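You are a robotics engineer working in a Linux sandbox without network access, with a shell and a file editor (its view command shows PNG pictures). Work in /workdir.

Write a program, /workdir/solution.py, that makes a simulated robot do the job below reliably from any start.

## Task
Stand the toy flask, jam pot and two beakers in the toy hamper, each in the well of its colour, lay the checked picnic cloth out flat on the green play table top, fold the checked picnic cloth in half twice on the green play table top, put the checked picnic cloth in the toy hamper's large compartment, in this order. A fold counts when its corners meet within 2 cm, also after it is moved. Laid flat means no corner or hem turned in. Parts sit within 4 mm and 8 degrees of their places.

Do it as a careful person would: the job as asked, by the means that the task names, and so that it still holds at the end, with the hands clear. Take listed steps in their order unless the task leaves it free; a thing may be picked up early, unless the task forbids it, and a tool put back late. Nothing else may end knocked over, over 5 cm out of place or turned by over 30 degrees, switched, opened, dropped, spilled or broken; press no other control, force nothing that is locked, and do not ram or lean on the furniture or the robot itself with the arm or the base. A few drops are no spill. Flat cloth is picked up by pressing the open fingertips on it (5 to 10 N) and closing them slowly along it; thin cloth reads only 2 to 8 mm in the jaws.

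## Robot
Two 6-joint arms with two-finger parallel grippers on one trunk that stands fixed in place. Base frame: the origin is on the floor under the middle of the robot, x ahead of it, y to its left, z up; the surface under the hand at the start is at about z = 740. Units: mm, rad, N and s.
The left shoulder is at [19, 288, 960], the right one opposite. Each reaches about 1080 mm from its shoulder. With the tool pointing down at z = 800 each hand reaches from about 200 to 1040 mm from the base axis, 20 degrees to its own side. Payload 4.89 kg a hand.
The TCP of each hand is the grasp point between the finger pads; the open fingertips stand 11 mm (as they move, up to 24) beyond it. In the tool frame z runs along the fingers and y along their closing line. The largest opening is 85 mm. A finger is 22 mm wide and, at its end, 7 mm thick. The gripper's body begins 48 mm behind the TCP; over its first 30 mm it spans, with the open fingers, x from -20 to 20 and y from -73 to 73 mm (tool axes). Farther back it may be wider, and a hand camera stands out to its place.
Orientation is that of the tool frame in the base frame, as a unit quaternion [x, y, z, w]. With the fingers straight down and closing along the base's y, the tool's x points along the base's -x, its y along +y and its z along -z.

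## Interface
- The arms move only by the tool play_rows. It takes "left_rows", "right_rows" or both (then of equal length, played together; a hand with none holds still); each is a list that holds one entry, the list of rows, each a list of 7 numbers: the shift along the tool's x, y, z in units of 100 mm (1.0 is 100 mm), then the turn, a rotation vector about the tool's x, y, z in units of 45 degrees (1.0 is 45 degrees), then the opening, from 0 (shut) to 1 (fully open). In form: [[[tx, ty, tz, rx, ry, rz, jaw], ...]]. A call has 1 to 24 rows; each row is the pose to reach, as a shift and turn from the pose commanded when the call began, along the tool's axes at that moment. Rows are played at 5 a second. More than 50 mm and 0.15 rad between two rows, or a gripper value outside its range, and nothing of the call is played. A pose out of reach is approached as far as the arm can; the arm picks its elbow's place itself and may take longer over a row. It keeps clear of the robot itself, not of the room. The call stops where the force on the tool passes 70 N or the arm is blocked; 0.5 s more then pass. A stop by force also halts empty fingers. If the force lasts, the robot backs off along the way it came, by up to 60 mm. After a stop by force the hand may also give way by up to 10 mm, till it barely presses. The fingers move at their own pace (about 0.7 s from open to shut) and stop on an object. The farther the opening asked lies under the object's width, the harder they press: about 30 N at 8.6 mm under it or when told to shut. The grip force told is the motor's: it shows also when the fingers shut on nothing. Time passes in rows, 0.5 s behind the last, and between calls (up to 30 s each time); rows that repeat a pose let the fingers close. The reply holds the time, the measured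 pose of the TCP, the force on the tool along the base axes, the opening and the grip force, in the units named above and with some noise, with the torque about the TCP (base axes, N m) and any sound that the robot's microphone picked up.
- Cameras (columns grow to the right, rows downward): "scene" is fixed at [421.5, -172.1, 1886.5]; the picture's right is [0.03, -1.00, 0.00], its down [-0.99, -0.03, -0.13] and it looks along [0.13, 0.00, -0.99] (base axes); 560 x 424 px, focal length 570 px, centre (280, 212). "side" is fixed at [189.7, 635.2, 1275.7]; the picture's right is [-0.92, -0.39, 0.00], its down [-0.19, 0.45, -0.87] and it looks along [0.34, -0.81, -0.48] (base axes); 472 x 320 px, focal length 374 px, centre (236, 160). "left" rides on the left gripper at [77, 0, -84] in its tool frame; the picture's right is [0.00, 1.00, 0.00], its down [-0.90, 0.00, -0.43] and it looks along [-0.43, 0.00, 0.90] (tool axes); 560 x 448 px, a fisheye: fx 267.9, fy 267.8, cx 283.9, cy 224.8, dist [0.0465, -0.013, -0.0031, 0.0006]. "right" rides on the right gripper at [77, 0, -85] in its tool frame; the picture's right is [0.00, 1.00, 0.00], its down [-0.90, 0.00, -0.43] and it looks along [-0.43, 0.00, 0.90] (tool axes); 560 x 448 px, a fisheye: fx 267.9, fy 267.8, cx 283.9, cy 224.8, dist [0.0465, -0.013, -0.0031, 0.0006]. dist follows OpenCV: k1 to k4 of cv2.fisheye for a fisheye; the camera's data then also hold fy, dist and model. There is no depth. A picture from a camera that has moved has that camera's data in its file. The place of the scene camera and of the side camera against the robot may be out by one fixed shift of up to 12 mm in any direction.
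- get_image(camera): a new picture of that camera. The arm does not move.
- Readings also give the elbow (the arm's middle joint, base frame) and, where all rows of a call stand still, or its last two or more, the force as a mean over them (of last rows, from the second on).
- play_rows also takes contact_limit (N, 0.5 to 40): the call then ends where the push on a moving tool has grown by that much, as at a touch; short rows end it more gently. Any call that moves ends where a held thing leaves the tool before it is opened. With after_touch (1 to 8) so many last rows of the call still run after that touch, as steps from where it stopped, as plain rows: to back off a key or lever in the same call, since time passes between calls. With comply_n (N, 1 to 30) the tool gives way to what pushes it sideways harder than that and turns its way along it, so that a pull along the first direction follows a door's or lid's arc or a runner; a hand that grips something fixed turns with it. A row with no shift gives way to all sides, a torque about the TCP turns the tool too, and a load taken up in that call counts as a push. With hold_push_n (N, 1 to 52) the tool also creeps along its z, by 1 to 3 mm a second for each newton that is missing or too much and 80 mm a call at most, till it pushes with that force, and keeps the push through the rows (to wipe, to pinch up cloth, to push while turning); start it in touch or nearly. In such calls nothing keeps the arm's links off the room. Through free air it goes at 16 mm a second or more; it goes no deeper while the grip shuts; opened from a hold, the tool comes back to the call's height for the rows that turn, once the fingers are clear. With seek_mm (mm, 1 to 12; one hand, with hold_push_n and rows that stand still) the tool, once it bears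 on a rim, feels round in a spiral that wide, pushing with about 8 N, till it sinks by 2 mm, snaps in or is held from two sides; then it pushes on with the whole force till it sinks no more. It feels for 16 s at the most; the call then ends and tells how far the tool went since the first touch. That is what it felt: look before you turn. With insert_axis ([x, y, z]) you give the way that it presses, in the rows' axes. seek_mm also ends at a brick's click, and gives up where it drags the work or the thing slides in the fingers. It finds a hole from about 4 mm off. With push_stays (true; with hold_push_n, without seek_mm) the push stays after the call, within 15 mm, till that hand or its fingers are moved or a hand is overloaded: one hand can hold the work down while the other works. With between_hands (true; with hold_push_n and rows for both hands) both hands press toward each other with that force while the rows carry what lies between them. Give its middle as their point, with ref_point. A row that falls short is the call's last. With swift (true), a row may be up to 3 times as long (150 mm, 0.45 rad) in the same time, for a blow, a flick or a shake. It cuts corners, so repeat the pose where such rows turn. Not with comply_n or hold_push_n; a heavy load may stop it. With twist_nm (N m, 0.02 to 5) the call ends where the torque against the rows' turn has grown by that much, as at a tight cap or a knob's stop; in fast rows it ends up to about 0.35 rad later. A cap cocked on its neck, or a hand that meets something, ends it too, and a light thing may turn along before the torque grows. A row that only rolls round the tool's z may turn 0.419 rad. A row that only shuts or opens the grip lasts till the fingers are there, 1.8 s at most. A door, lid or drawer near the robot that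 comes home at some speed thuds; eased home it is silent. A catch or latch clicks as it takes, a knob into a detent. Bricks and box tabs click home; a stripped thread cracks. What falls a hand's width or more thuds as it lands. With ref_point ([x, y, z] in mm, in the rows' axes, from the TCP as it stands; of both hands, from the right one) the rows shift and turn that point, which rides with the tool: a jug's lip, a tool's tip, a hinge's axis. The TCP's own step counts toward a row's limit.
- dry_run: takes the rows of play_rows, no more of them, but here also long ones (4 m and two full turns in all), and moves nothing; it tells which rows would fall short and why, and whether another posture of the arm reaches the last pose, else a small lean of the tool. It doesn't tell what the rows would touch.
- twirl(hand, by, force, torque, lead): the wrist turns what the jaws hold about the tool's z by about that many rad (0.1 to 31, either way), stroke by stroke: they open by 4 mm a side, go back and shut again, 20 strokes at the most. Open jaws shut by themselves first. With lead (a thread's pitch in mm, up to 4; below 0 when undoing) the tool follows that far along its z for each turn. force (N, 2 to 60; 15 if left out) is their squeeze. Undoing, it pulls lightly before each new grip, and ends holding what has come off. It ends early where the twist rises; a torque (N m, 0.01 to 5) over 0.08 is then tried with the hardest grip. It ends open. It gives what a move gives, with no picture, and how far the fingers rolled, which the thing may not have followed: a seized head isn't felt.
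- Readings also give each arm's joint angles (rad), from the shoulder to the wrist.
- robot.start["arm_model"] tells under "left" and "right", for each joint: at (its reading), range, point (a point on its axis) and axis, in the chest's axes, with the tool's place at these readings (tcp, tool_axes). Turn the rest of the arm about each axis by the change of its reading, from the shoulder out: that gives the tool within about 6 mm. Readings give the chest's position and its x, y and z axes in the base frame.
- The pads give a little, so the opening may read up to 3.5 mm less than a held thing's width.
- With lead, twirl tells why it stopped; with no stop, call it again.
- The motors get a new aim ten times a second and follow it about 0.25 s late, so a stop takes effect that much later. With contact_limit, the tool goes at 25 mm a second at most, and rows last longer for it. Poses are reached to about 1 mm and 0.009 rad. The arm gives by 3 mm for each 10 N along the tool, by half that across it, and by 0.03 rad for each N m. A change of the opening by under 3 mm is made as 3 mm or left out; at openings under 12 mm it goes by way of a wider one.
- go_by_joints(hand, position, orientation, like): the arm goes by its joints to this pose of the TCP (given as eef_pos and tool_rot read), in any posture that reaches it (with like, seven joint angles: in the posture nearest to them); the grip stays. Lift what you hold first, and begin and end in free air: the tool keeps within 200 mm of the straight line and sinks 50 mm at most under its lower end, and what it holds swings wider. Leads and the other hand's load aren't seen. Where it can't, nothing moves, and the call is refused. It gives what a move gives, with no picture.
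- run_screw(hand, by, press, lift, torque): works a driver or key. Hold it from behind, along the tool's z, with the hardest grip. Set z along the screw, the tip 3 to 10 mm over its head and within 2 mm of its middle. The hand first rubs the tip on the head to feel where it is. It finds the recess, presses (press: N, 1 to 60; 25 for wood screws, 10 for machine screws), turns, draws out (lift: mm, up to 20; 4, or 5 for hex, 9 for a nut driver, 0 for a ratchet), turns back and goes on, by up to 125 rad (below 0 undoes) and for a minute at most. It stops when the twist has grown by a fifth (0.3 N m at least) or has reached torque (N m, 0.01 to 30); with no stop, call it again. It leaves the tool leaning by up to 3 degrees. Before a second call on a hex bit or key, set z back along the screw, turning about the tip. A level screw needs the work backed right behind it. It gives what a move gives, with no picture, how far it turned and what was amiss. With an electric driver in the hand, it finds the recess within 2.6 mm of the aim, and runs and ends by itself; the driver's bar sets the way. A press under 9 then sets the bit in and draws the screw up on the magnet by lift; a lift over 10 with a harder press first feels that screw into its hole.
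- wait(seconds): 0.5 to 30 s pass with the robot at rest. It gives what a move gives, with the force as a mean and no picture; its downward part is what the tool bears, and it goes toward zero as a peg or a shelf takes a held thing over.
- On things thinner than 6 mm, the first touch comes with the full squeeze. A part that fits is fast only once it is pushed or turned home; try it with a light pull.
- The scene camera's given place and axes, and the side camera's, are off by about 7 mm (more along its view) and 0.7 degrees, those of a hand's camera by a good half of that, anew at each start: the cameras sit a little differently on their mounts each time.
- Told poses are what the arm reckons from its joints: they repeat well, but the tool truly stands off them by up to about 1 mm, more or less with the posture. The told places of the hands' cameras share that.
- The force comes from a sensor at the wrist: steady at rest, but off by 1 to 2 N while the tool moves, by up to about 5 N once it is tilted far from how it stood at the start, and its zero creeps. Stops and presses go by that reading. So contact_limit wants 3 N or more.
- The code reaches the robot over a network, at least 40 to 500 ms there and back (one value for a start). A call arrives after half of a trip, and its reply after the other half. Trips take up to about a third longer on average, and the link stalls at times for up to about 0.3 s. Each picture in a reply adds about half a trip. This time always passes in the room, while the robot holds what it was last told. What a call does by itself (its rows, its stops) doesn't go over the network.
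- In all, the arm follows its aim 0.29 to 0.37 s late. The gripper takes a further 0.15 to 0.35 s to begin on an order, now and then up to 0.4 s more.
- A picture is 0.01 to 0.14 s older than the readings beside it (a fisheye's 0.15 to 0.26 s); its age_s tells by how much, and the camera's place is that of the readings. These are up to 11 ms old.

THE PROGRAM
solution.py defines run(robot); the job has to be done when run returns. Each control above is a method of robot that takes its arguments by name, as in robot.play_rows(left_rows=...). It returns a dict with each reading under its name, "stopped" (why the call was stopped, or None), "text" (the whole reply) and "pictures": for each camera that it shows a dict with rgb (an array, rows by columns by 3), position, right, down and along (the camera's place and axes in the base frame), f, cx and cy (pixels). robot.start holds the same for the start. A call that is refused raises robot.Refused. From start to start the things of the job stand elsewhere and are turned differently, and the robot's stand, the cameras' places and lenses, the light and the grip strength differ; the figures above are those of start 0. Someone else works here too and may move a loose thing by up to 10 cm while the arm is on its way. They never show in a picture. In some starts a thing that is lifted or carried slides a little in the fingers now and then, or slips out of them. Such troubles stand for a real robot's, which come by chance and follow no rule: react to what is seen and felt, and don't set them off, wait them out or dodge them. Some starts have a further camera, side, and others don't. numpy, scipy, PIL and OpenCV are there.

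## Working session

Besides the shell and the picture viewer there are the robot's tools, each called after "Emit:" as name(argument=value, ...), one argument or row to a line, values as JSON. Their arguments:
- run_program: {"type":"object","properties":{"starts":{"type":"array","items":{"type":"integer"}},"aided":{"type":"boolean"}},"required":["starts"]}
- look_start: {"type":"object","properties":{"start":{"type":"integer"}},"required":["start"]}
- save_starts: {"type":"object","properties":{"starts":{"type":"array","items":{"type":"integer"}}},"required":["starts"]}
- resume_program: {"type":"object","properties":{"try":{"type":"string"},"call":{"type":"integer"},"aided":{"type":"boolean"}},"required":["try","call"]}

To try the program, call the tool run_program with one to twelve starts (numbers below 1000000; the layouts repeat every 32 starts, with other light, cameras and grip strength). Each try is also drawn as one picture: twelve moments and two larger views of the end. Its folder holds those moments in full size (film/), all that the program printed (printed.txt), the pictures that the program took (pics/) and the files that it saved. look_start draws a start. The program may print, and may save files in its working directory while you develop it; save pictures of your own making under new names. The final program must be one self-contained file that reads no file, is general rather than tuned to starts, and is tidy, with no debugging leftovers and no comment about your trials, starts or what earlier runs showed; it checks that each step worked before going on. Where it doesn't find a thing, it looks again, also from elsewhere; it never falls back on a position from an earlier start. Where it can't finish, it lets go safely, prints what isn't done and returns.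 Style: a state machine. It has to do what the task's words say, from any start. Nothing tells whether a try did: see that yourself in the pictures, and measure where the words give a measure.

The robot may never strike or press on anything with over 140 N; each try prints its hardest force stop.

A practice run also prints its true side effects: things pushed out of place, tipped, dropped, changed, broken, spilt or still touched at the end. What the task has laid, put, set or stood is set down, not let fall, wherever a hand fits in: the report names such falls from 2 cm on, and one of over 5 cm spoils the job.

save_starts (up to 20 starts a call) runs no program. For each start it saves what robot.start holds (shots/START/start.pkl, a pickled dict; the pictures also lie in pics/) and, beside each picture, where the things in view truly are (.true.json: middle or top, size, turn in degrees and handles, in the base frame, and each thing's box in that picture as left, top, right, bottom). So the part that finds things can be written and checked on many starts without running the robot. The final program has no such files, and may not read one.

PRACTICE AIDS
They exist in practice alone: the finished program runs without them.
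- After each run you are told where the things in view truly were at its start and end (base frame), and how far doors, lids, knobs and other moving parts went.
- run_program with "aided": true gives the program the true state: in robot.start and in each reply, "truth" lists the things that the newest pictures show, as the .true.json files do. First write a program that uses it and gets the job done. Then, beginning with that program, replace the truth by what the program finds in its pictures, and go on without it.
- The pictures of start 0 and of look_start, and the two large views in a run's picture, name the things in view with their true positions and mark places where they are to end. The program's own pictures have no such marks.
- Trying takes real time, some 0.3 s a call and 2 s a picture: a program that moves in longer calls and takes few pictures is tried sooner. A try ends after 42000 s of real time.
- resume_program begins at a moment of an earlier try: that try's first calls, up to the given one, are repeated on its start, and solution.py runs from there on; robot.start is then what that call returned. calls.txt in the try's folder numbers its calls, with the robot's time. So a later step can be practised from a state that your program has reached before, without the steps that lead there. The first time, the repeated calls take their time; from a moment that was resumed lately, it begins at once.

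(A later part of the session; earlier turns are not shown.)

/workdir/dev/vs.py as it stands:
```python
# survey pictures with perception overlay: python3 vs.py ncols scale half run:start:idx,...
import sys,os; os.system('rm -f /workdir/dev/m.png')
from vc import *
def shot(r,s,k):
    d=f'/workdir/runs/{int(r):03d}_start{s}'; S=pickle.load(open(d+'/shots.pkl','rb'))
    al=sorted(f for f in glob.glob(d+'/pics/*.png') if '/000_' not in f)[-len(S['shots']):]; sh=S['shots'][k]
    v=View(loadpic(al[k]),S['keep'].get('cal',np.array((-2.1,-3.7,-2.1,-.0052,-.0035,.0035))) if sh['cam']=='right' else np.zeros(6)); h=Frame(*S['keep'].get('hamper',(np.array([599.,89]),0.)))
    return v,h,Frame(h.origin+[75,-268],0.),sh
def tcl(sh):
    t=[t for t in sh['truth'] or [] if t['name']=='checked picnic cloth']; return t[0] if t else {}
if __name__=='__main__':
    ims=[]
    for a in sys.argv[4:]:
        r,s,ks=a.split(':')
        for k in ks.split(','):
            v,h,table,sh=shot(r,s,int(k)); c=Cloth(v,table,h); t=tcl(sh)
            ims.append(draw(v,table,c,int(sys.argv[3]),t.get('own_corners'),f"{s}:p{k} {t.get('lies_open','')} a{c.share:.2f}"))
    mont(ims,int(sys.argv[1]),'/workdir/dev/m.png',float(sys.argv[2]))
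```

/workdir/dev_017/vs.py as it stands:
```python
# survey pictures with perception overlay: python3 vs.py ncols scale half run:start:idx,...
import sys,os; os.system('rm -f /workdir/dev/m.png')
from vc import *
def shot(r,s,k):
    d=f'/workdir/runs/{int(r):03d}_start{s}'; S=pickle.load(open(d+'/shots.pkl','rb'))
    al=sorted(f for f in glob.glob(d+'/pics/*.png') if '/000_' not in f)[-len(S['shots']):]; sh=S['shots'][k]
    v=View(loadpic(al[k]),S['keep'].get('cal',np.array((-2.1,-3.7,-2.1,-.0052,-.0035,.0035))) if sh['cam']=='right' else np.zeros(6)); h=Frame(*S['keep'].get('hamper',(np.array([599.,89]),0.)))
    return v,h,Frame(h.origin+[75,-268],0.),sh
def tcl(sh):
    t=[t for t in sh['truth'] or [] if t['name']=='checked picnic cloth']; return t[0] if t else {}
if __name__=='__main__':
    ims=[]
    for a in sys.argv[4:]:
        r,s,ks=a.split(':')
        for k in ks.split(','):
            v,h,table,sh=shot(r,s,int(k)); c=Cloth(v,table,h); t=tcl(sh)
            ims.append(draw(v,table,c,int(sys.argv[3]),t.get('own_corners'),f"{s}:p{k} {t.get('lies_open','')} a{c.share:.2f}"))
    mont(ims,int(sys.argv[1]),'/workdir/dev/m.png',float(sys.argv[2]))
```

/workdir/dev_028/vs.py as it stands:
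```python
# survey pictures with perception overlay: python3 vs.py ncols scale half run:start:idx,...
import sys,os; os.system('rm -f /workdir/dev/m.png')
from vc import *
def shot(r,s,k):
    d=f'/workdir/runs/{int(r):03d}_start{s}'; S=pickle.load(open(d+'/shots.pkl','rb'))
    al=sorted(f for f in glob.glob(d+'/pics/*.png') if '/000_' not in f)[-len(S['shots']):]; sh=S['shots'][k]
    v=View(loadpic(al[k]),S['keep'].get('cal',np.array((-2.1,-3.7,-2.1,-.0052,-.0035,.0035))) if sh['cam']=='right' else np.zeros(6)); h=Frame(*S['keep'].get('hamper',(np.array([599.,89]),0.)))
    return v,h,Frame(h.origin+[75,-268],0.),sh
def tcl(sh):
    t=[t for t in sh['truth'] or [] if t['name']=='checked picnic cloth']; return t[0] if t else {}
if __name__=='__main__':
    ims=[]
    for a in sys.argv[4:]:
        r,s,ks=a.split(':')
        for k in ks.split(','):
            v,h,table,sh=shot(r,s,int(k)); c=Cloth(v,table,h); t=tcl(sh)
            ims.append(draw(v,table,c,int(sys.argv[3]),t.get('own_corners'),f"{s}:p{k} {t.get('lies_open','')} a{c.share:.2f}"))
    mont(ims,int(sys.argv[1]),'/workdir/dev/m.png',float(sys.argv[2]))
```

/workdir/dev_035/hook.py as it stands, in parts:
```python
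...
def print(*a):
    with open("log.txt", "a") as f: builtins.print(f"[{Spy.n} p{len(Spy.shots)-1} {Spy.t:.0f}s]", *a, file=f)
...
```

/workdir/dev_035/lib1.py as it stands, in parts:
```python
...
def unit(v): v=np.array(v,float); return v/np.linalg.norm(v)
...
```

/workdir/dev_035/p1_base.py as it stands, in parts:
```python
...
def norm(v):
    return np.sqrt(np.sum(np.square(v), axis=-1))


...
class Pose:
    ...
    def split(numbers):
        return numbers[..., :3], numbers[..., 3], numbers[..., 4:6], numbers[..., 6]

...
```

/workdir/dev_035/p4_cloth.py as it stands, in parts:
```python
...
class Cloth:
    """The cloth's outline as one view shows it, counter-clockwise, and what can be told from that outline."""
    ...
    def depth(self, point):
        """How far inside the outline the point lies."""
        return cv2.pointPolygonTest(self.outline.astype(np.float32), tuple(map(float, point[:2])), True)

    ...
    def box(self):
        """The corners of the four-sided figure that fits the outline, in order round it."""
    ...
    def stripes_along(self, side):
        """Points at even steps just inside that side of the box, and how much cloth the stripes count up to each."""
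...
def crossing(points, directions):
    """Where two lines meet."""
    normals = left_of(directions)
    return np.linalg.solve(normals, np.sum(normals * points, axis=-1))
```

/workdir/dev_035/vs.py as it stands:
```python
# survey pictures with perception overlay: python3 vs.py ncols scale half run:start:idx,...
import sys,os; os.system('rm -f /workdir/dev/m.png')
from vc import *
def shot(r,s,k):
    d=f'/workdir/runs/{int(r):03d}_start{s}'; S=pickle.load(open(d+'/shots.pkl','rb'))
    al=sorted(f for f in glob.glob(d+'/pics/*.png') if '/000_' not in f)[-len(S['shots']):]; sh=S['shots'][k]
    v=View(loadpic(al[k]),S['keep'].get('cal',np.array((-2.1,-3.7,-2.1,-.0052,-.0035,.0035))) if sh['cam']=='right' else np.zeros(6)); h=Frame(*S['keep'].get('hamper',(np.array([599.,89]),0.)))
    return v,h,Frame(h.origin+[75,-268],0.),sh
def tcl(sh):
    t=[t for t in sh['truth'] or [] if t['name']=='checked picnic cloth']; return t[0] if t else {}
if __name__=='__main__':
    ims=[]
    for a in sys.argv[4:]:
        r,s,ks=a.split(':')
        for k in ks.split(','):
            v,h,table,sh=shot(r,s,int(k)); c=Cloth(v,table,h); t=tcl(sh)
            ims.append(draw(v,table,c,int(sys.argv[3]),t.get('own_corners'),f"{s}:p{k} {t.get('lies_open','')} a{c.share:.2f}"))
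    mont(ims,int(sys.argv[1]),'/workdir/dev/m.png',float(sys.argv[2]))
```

```bash
cd /workdir
cat > dev/flat.py <<'E'
# flatness features vs truth: python3 flat.py run [minshare]
import sys,re; sys.argv,A=sys.argv[:1],sys.argv[1:]
from vs import *
def ears(c):
    o=[]
    for i,b in enumerate(c.box):
        ways=unit(c.box[[i-1,(i+1)%4]]-b); aims=b+np.arange(28,75,2)[:,None]*ways[:,None]
        runs=c.outline[norm(aims[:,:,None]-c.outline).argmin(axis=-1)].astype(np.float32)
        L=np.array([cv2.fitLine(r,cv2.DIST_HUBER,0,.01,.01)[:,0] for r in runs],float)
        p=crossing(L[:,2:],L[:,:2]); o.append(-c.depth(p))
    return np.array(o)
for f in sorted(glob.glob(f'/workdir/runs/{A[0]}_start*/log.txt')):
    s=f.split('start')[1].split('/')[0]
    for l in open(f):
        m=re.match(r'\[\d+ p(\d+) .* SEE .* share (\S+) True',l)
        if m and float(m[2])>float(A[1]):
            v,h,table,sh=shot(A[0],s,int(m[1])); c=Cloth(v,table,h); t=tcl(sh); C=np.array(t['own_corners']); o=[norm(C[:,:2]-b).argmin() for b in c.box]; C=C[o]
            I=lambda x:' '.join('%3d'%round(k) for k in x)
            print('%2s p%s'%(s,m[1]),'%.2f'%t['lies_open'],'top%2d'%(t['top_z']-740),'in',I([c.depth(p) for p in C]),'z',I(C[:,2]-740),'| ear',I(ears(c)),'box',I([-c.depth(b) for b in c.box]),'sd',I(c.sides),'st',I([c.stripes_along(k)[1][-1] for k in range(4)]),'u%2d'%c.unevenness)
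E
cd dev && python3 flat.py 035 0.965
```

```text
 0 p40 0.95 top13 in  -1  -2  -3   0 z   1   4   1   4 | ear   4   5   2   1 box   3   5   2   2 sd 297 277 290 294 st 296 296 293 295 u 6
 0 p42 0.97 top 9 in   0  -1  -4  -1 z   1   4   1   4 | ear   2   2   6   2 box   1   4   2   0 sd 296 290 292 290 st 297 297 297 297 u 4
 1 p40 0.91 top29 in   0   0  -3  -4 z   3   1   1   1 | ear   4   2  11  16 box   5   3   8   2 sd 293 281 295 263 st 293 293 296 282 u31
 1 p42 0.93 top24 in  -1  -2  17  -1 z   2   1   1   1 | ear   2  11   0   1 box   5   6  22   6 sd 294 284 278 300 st 294 281 270 296 u22
 1 p43 0.96 top13 in  -3   0  -3  21 z   1   2   1   1 | ear   4   3   8  16 box   3   2   4  31 sd 294 290 287 292 st 296 296 268 267 u30
 1 p45 0.98 top11 in   1  -2  -4  -2 z   1   1   1   1 | ear   8   7   9   2 box   4   6   6   6 sd 294 296 294 285 st 297 295 294 294 u 6
12 p48 0.92 top22 in  -1   6  -2  -1 z   1  15   1   2 | ear   2   4   5   2 box   1   8   5  10 sd 259 298 295 292 st 254 298 296 295 u 9
12 p50 0.97 top 9 in  -1   7  -1  -2 z   1   9   1   1 | ear   1  12   3   2 box   3  11   3   5 sd 296 298 289 292 st 297 297 297 297 u11
12 p54 0.94 top21 in  -1   5  -3  -1 z   1   9   1   2 | ear   4  12   4   7 box   5  12   8   3 sd 296 292 284 285 st 295 297 295 296 u14
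12 p56 0.92 top20 in   5  -4   0   5 z   9   1   3   1 | ear  11   2   6   3 box  13   6   6   1 sd 298 283 293 266 st 297 297 297 279 u13
12 p58 0.94 top14 in   6  -3   0   2 z   9   1   3   1 | ear  11   2   4   3 box  12   5   5   6 sd 297 286 290 286 st 296 297 297 280 u12
12 p61 0.93 top18 in   6  -3  -1   5 z   9   1   3   1 | ear  11   2   5   4 box  13   5   7   6 sd 297 292 294 265 st 296 296 296 276 u13
12 p63 0.95 top15 in   5  -2   1   2 z   8   1   4   1 | ear  11   4   2   3 box  13   4   4   7 sd 295 292 288 288 st 294 298 297 279 u12
14 p38 0.96 top12 in   1  -2  -7   2 z   1   1   1  10 | ear   5   3   0   1 box   4   5   1   4 sd 298 283 288 295 st 296 295 296 295 u 6
15 p37 0.93 top26 in   5   2   0  -4 z   1   1   1   7 | ear   2   3   1  12 box   4  10   5  11 sd 286 311 291 263 st 299 299 294 272 u12
15 p40 0.96 top16 in -10   1   0  -3 z   3   1   4   1 | ear   0   1   8  10 box  14   9   8   8 sd 297 278 293 298 st 287 279 299 298 u13
15 p49 0.95 top14 in  -9  -2   9  -1 z   4   1  14   9 | ear   8   7  15  -1 box   6   3  12   1 sd 293 286 293 282 st 298 290 297 287 u11
15 p51 0.96 top14 in -10  -1  10  -1 z   3   1  14   5 | ear   9   3  14  -2 box   6  -1  11   1 sd 293 285 292 289 st 298 290 296 289 u11
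15 p56 0.95 top15 in  -1   8  -1  -1 z   1  15   1   1 | ear   5  16   8   3 box   6  13   3   9 sd 296 292 286 287 st 296 296 298 296 u12
15 p60 0.93 top16 in  -1   2   0  -2 z   6   7   1   1 | ear   5  11   5   5 box  -1  13   9   7 sd 281 296 291 277 st 288 293 297 293 u12
15 p62 0.95 top 8 in  -3   3   0  -3 z   4   7   1   1 | ear   6  15   3   5 box   3  12   7   8 sd 286 294 290 292 st 293 292 297 293 u11
 2 p57 0.99 top19 in  -1  -2  -3   7 z   1   2   1  19 | ear   2   5   1  11 box   4   3   3  13 sd 299 295 293 291 st 297 296 295 292 u13
 2 p59 0.94 top19 in   0  -2  -4   7 z   1   1   1  19 | ear   2   7   2   9 box   5   3   4  15 sd 288 291 281 296 st 295 297 293 291 u14
20 p51 0.96 top11 in  -1   1  18   0 z   1   2   1  11 | ear   2   3  23   2 box   1   3  21   2 sd 289 295 296 286 st 296 288 282 294 u20
20 p53 0.92 top22 in   0  -2   7   0 z   1   5   1   3 | ear   8  -2   9   3 box   8   4  11   5 sd 279 292 274 296 st 295 297 275 295 u11
20 p55 0.92 top18 in   0  -1   7  -1 z   1   5   1   1 | ear   7   3   4   4 box   8   2  10   4 sd 276 289 289 296 st 294 294 280 294 u10
20 p57 0.95 top16 in  -1   0   7  -1 z   1   6   1   1 | ear   5   1   5   3 box   6   4   7   3 sd 292 291 285 294 st 296 298 281 295 u 8
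20 p62 0.93 top21 in   0  13  -4  -2 z   6   1   5   1 | ear   4  14   9   6 box   5  17   6   5 sd 288 287 279 294 st 289 280 288 295 u16
20 p63 0.97 top 9 in   0  13  -1  -2 z   6   1   3   1 | ear   4   5   4   5 box   5  14   5   7 sd 292 286 297 294 st 293 280 295 295 u14
 3 p36 0.95 top18 in  -3   0  -1   0 z   4   1   1   2 | ear   6   1   3  10 box   7   1  11   3 sd 290 280 302 294 st 300 280 298 295 u10
 3 p38 0.97 top11 in  -4   0   0   0 z   4   1   1   2 | ear   5   0   2  10 box   6   1   7   3 sd 292 293 298 289 st 298 298 298 295 u 6
 4 p38 0.94 top16 in  -3   2   3  -4 z   1   1  12   1 | ear   3   3  -2   3 box   8   4   2   4 sd 285 278 292 301 st 297 278 298 297 u10
 4 p40 0.96 top13 in  -3   0   3  -2 z   1   1   7   1 | ear   3   2  -1   3 box   7   4   2   2 sd 285 289 294 296 st 297 298 296 296 u10
 4 p42 0.96 top13 in  -4   1   3  -3 z   1   1   7   1 | ear   4   4  -2   3 box   7   3   1   1 sd 292 287 290 297 st 297 297 297 297 u 9
 4 p47 0.94 top17 in -10   2  -1 -15 z   1   1   2   1 | ear   2  -2   2   3 box   2   6   7   8 sd 267 296 288 291 st 265 296 288 296 u 7
 4 p50 0.90 top16 in   3   1   1  -3 z   1   1  13   1 | ear   3   7   4   2 box   1   4   5   2 sd 295 283 297 263 st 296 293 296 276 u12
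 4 p52 0.91 top18 in   0   2   3  -4 z   1   2  10   1 | ear   4   5   2   6 box  -2   1   1   5 sd 293 278 295 270 st 295 292 297 280 u12
 5 p36 0.96 top10 in  -5   0  -1  -4 z   1   1   1   1 | ear   2   3   1   2 box   2   6   2   4 sd 298 287 286 291 st 297 295 296 297 u 5
 9 p39 0.99 top15 in   4   0  -4  -5 z  15   2   1   1 | ear   7   1   3   4 box   6   4   5   6 sd 294 295 295 294 st 296 294 295 296 u 6
```

```bash
cd /workdir; wc -l dev/p*.py dev/hook.py dev/lim.py; cat dev/b.sh; cat dev/lim.py
```

```text
   302 dev/p1_base.py
   134 dev/p2_vision.py
   177 dev/p3_toys.py
   180 dev/p4_cloth.py
   392 dev/p5_plan.py
   796 dev/p6_job.py
    48 dev/hook.py
     6 dev/lim.py
  2035 total
cd /workdir/dev; cat p1_base.py p2_vision.py p3_toys.py p4_cloth.py p5_plan.py p6_job.py $1 hook.py > ../solution.py; python3 -m py_compile ../solution.py

def _see(self, plain=Job.see_cloth):
    state = plain(self)
    if state in (State.LAY_FLAT, State.SMOOTH) and Spy.t > (560 if state is State.LAY_FLAT else 620) or Spy.t > 850: return State.DONE
    return state
Job.see_cloth = _see
```

```bash
cd /workdir/dev; cat p1_base.py
```

```text
"""Packs the toy hamper: four toys into their wells, then the picnic cloth, laid flat and folded twice.

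The cloth is always handled in one way: a ridge is pinched up, lifted till the cloth hangs, and drawn down a
slope so that the cloth settles behind it. Held at two neighbouring corners it comes down flat; held on its
middle line it comes down folded in half.

Lengths are in mm and angles in rad. Hands are aimed by their tip, the point between the ends of the shut fingers.
"""
from collections import Counter, namedtuple
from contextlib import suppress
from enum import Enum
from functools import cached_property
from itertools import combinations, islice, permutations, product

import cv2
import numpy as np
from scipy.ndimage import gaussian_filter1d
from scipy.optimize import least_squares
from scipy.spatial.transform import Rotation

LEFT, RIGHT = HANDS = ("left", "right")
SIDE = {LEFT: 1.0, RIGHT: -1.0}
UP = np.array([0.0, 0.0, 1.0])
LEVEL_AXES = np.eye(3)[:2]

# The robot
TIP = 24.0
FULL_OPENING = 85.0
FINGER_HALF_WIDTH = 11.0
ARM_GIVE = 0.33
ARM_BASE = {LEFT: np.array([60.0, 420.0, 960.0]), RIGHT: np.array([60.0, -420.0, 960.0])}
UPPER_ARM, FOREARM, WRIST_LINK, WRIST_OFFSET, WRIST_TO_TIP = 425.0, 392.0, 100.0, 134.0, 266.0
SHORTEST_STRETCH, LONGEST_STRETCH = 200.0, 810.0
WIDEST_ROLL = 2.9
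CHEST_HALF = np.array([160.0, 520.0])
CAMERA_MOUNT = np.array([77.0, 0.0, -84.0 - TIP])

# The table, which stands in a corner of the room
TABLE_Z = 740.0
TABLE_HALF = np.array([250.0, 410.0])
GAP_TO_BACK_WALL, GAP_TO_SIDE_WALL, GAP_TO_SILL, SILL_Z = 5.0, 25.0, -15.0, 855.0
TRAVEL_Z = TABLE_Z + 105

# The hamper, in its own frame
HAMPER_HALF = np.array([130.0, 100.0])
HAMPER_FLOOR_Z, WELL_RIM_Z, HAMPER_RIM_Z = TABLE_Z + 4, TABLE_Z + 18, TABLE_Z + 30
WELL_ROW_X, WELL_RADIUS = -97.0, 18.5
COMPARTMENT, COMPARTMENT_HALF = np.array([31.0, 0.0]), np.array([94.0, 96.0])
HAMPER_WALLS = [((x, 0), (2, 100)) for x in (-128, -65, 128)] + [((0, y), (130, 2)) for y in (-98, 98)]

# The cloth
CLOTH_SIDE, CHECK_PERIOD = 290.0, 19.7
FOLD_PINCH, CORNER_PINCH, CORNER_INSET = 34.0, 46.0, 35.0
OVERHANG, GRIP_OFF_EDGE, SIDE_LEAN = 18.5, 16.0, 0.8


class Trouble(Exception):
    """A step did not go as planned; the state machine looks again and goes on from what it sees."""


# ---------------------------------------------------------------------------------------- geometry

def norm(v):
    return np.sqrt(np.sum(np.square(v), axis=-1))


def unit(v):
    v = np.asarray(v, float)
    return v / np.maximum(norm(v), 1e-9)[..., None]


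def at(point, z):
    """The point, or the points, put at height z."""
    x, y = np.moveaxis(np.asarray(point, float)[..., :2], -1, 0)
    return np.stack(np.broadcast_arrays(x, y, z), axis=-1)


def heading(angle):
    return np.stack([np.cos(angle), np.sin(angle)], axis=-1)


def bearing(v):
    return np.arctan2(v[..., 1], v[..., 0])


def left_of(v):
    return np.stack([-v[..., 1], v[..., 0]], axis=-1)


def wrap(angle):
    return (angle + np.pi) % (2 * np.pi) - np.pi


def ramp(value, low, high):
    return np.clip((value - low) / (high - low), 0.0, 1.0)


def turn(vector):
    """The matrix, or the matrices, of the rotation vector."""
    vector = np.array(vector, float)
    return Rotation.from_rotvec(vector.reshape(-1, 3)).as_matrix().reshape(vector.shape + (3,))


def spaced(polygon, spacing, measured=None):
    """Points at even steps round the polygon; the steps may be measured on another picture of it."""
    measured = polygon if measured is None else measured
    lengths = np.concatenate([[0.0], np.cumsum(norm(np.roll(measured, -1, axis=0) - measured))])
    steps = np.arange(0.0, lengths[-1], spacing)
    return np.column_stack([np.interp(steps, lengths, [*column, column[0]]) for column in np.transpose(polygon)])


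def side_middles(polygon):
    return (polygon + np.roll(polygon, -1, axis=0)) / 2


class Frame(namedtuple("Frame", "origin yaw")):
    """Level axes with x along the heading yaw and y to the left of it."""

    def world(self, local):
        local, ahead = np.asarray(local, float), heading(self.yaw)
        return self.origin + local[..., :1] * ahead + local[..., 1:2] * left_of(ahead)

    def local(self, world):
        offset, ahead = np.asarray(world, float)[..., :2] - self.origin, heading(self.yaw)
        return np.stack([offset @ ahead, offset @ left_of(ahead)], axis=-1)

    def beyond(self, half, world):
        """How far the points lie outside the rectangle of that half size; below zero inside it."""
        return np.max(np.abs(self.local(world)) - half, axis=-1)


def rotated(v, angle):
    return Frame(np.zeros(2), angle).world(v)


# ---------------------------------------------------------------------------------------- the arms

class Pose:
    """A hand's pose and opening, or an array of them.

    With no lean the fingers point down and close across the heading yaw. The lean is a level vector: the way
    that the fingers are swung and the angle of that swing.
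    """

    def __init__(self, tip, yaw, lean=(0.0, 0.0), opening=FULL_OPENING):
        columns = [*np.moveaxis(np.asarray(tip, float), -1, 0), yaw, *np.moveaxis(np.asarray(lean), -1, 0), opening]
        self.numbers = np.stack(np.broadcast_arrays(*columns), axis=-1)
        self.tip, self.yaw, self.lean, self.opening = self.split(self.numbers)

    @staticmethod
    def split(numbers):
        return numbers[..., :3], numbers[..., 3], numbers[..., 4:6], numbers[..., 6]

    def __getitem__(self, index):
        return Pose(*self.split(self.numbers[index]))

    def but(self, **changes):
        return Pose(**{"tip": self.tip, "yaw": self.yaw, "lean": self.lean, "opening": self.opening, **changes})

    def shifted(self, shift):
        return self.but(tip=self.tip + shift)

    @cached_property
    def rot(self):
        ahead = heading(self.yaw)
        upright = np.stack([at(-ahead, 0.0), at(left_of(ahead), 0.0), at(0 * ahead, -1.0)], axis=-1)
        return turn(at(-left_of(self.lean), 0.0)) @ upright

    @property
    def lower_pad(self):
        return self.tip + self.rot @ (0.0, -np.sign(self.rot[2, 1]) * self.opening / 2, -12.0)


PARKED = {LEFT: Pose((500, 440, 980), -0.6), RIGHT: Pose((520, -370, 1000), 0.3)}


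def path_through(poses, stations, step):
    """Row by row, the poses by hand that lead straight from each station to the next."""
    rows = {hand: [] for hand in poses}
    for station in stations:
        goals = {hand: station.get(hand, pose) for hand, pose in poses.items()}
        shift, swing, lean, _ = Pose.split(np.array([goals[hand].numbers - poses[hand].numbers for hand in poses]))
        count = int(np.ceil(max(1.0, *(norm(shift) / step), *((np.abs(swing) + norm(lean)) / 0.13))))
        for hand, goal in goals.items():
            rows[hand].append(np.linspace(poses[hand].but(opening=goal.opening).numbers, goal.numbers, count + 1)[1:])
        poses = goals
    return {hand: Pose(*Pose.split(np.vstack(rows[hand]))) for hand in poses}


class Posture:
    """Where an arm's links are when its hand has a given pose, as a chain of balls."""

    # Finger balls: distance behind the tip, offset when shut, and offset for each mm of opening
    FINGERS = ((14, 3, 0.5), (58, 22, 0.35), (87, 42, 0.12))
    RADII = np.array([13, 13, 18, 18, 23, 23, 24, 25, 40, 42, 46, 52, 50, 52, 50, 56, 48, 46, 50, 66, 90, 80, 80], float)
    FINGERTIPS, HAND_AND_WRIST = 2, 16

    def __init__(self, hand, pose):
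        base, tip = ARM_BASE[hand], pose.tip
        across, closing, along = np.moveaxis(pose.rot, -1, 0)
        centre = tip - WRIST_TO_TIP * along
        distance = np.maximum(norm((centre - base)[..., :2]), WRIST_OFFSET + 1)
        angle = bearing(centre - base) + SIDE[hand] * np.arcsin(WRIST_OFFSET / distance)
        out, inward = at(heading(angle), 0.0), at(-SIDE[hand] * left_of(heading(angle)), 0.0)

        def raised(line):
            return unit(UP * np.sum(line * out, axis=-1, keepdims=True) - out * line[..., 2:])

        link = raised(along)
        second = centre - WRIST_LINK * link
        first = second - WRIST_OFFSET * inward
        stretch, line = norm(first - base), unit(first - base)
        reach = np.minimum((UPPER_ARM ** 2 - FOREARM ** 2 + stretch ** 2) / (2 * stretch), UPPER_ARM)[..., None]
        elbow = base + reach * line + np.sqrt(UPPER_ARM ** 2 - reach ** 2) * raised(line)
        roll = np.arctan2(np.sum(link * closing, axis=-1), -np.sum(link * across, axis=-1))
        roll = angle - pose.yaw + wrap(roll - angle + pose.yaw)
        self.slack = np.min([stretch - SHORTEST_STRETCH, LONGEST_STRETCH - stretch, 100 * (WIDEST_ROLL - np.abs(roll)),
                             300 * (0.92 - np.abs(np.sum(along * inward, axis=-1)))], axis=0)
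        self.balls = np.stack([
            *(tip - back * along + way * (shut + gain * pose.opening[..., None]) * closing
              for back, shut, gain in self.FINGERS for way in (1, -1)),
            tip + pose.rot @ CAMERA_MOUNT, tip + 50 * across - 138 * along,
            *(tip - back * along for back in (112, 160, 210)),
            centre, (centre + second) / 2, second, (first + second) / 2, first,
            *(first + (elbow - first) * part for part in (0.25, 0.5, 0.75, 1.0)),
            *(elbow + WRIST_OFFSET * inward + (base - elbow) * part for part in (0.0, 0.25, 0.5)),
        ], axis=-2)


def gap_between(balls, others):
    """The room between two arms."""
    distances = norm(balls[..., :, None, :] - others[..., None, :, :])
    return np.min(distances - Posture.RADII[:, None] - Posture.RADII, axis=(-2, -1))


class Arms:
    """The robot's controls in terms of poses in the base frame."""

    ROWS_IN_A_CALL = 24

    def __init__(self, robot):
        self.robot = robot
        self.readings = dict(robot.start)
        self.asked = {hand: min(self.width(hand), FULL_OPENING) for hand in HANDS}
        self.mount_error = np.zeros(6)

    def rot(self, hand):
        return Rotation.from_quat(self.readings[hand + "_tool_rot"]).as_matrix()

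    def tcp(self, hand):
        return np.array(self.readings[hand + "_eef_pos"], float)

    def width(self, hand):
        return float(self.readings[hand + "_width"])

    def pose(self, hand):
        rot, joints = self.rot(hand), self.readings[hand + "_joint angles"]
        lean = unit(rot[:2, 2]) * np.arccos(np.clip(-rot[2, 2], -1, 1))
        yaw, rough_yaw = bearing(-turn(at(left_of(lean), 0.0)) @ rot[:, 0]), SIDE[hand] * (joints[-1] - joints[0])
        return Pose(self.tcp(hand) + TIP * rot[:, 2], rough_yaw + wrap(yaw - rough_yaw), lean, self.asked[hand])

    def poses(self, hands=HANDS):
        return {hand: self.pose(hand) for hand in hands}

    def look(self, camera=RIGHT):
        picture = self.robot.get_image(camera=camera)["pictures"][camera]
        return View(picture, self.mount_error if camera == RIGHT else np.zeros(6))

    def move(self, *stations, step=42.0, hold=0, **options):
        """Goes through the stations, each a Pose by hand, and stays for so many rows; tells of a touch."""
        poses = self.poses([hand for hand in HANDS if any(hand in station for station in stations)])
        path = path_through(poses, [*stations, *[{}] * hold], step)
        for first in range(0, len(next(iter(path.values())).tip), self.ROWS_IN_A_CALL):
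            if first and "hold_push_n" in options:
                path = {hand: rows.shifted((self.pose(hand).tip - rows.tip[first - 1]) * UP) for hand, rows in path.items()}
            if self.play({hand: rows[first:first + self.ROWS_IN_A_CALL] for hand, rows in path.items()}, options):
                return True
        return False

    def play(self, path, options):
        try:
            reply = self.robot.play_rows(**{hand + "_rows": [self.rows(hand, path[hand])] for hand in path}, **options)
        except self.robot.Refused as refusal:
            raise Trouble(f"a move was refused: {refusal}") from refusal
        self.readings.update(reply)
        self.asked.update({hand: float(rows.opening[-1]) for hand, rows in path.items()})
        why = reply["stopped"]
        if why and "contact_limit" in options and "as was asked" in why:
            return True
        if why:
            raise Trouble(why)
        for hand, rows in path.items():
            off = norm(self.pose(hand).tip - rows.tip[-1]) + 150 * np.linalg.norm(self.rot(hand) - rows.rot[-1])
            if off > 14 and "hold_push_n" not in options:
                raise Trouble(f"the {hand} hand fell short of its pose")
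        return False

    def rows(self, hand, poses):
        rot = self.rot(hand)
        shifts = (poses.tip - TIP * poses.rot[..., 2] - self.tcp(hand)) @ rot
        turns = Rotation.from_matrix(rot.T @ poses.rot).as_rotvec()
        return np.column_stack([shifts / 100, turns / (np.pi / 4), poses.opening / FULL_OPENING]).round(5).tolist()
```

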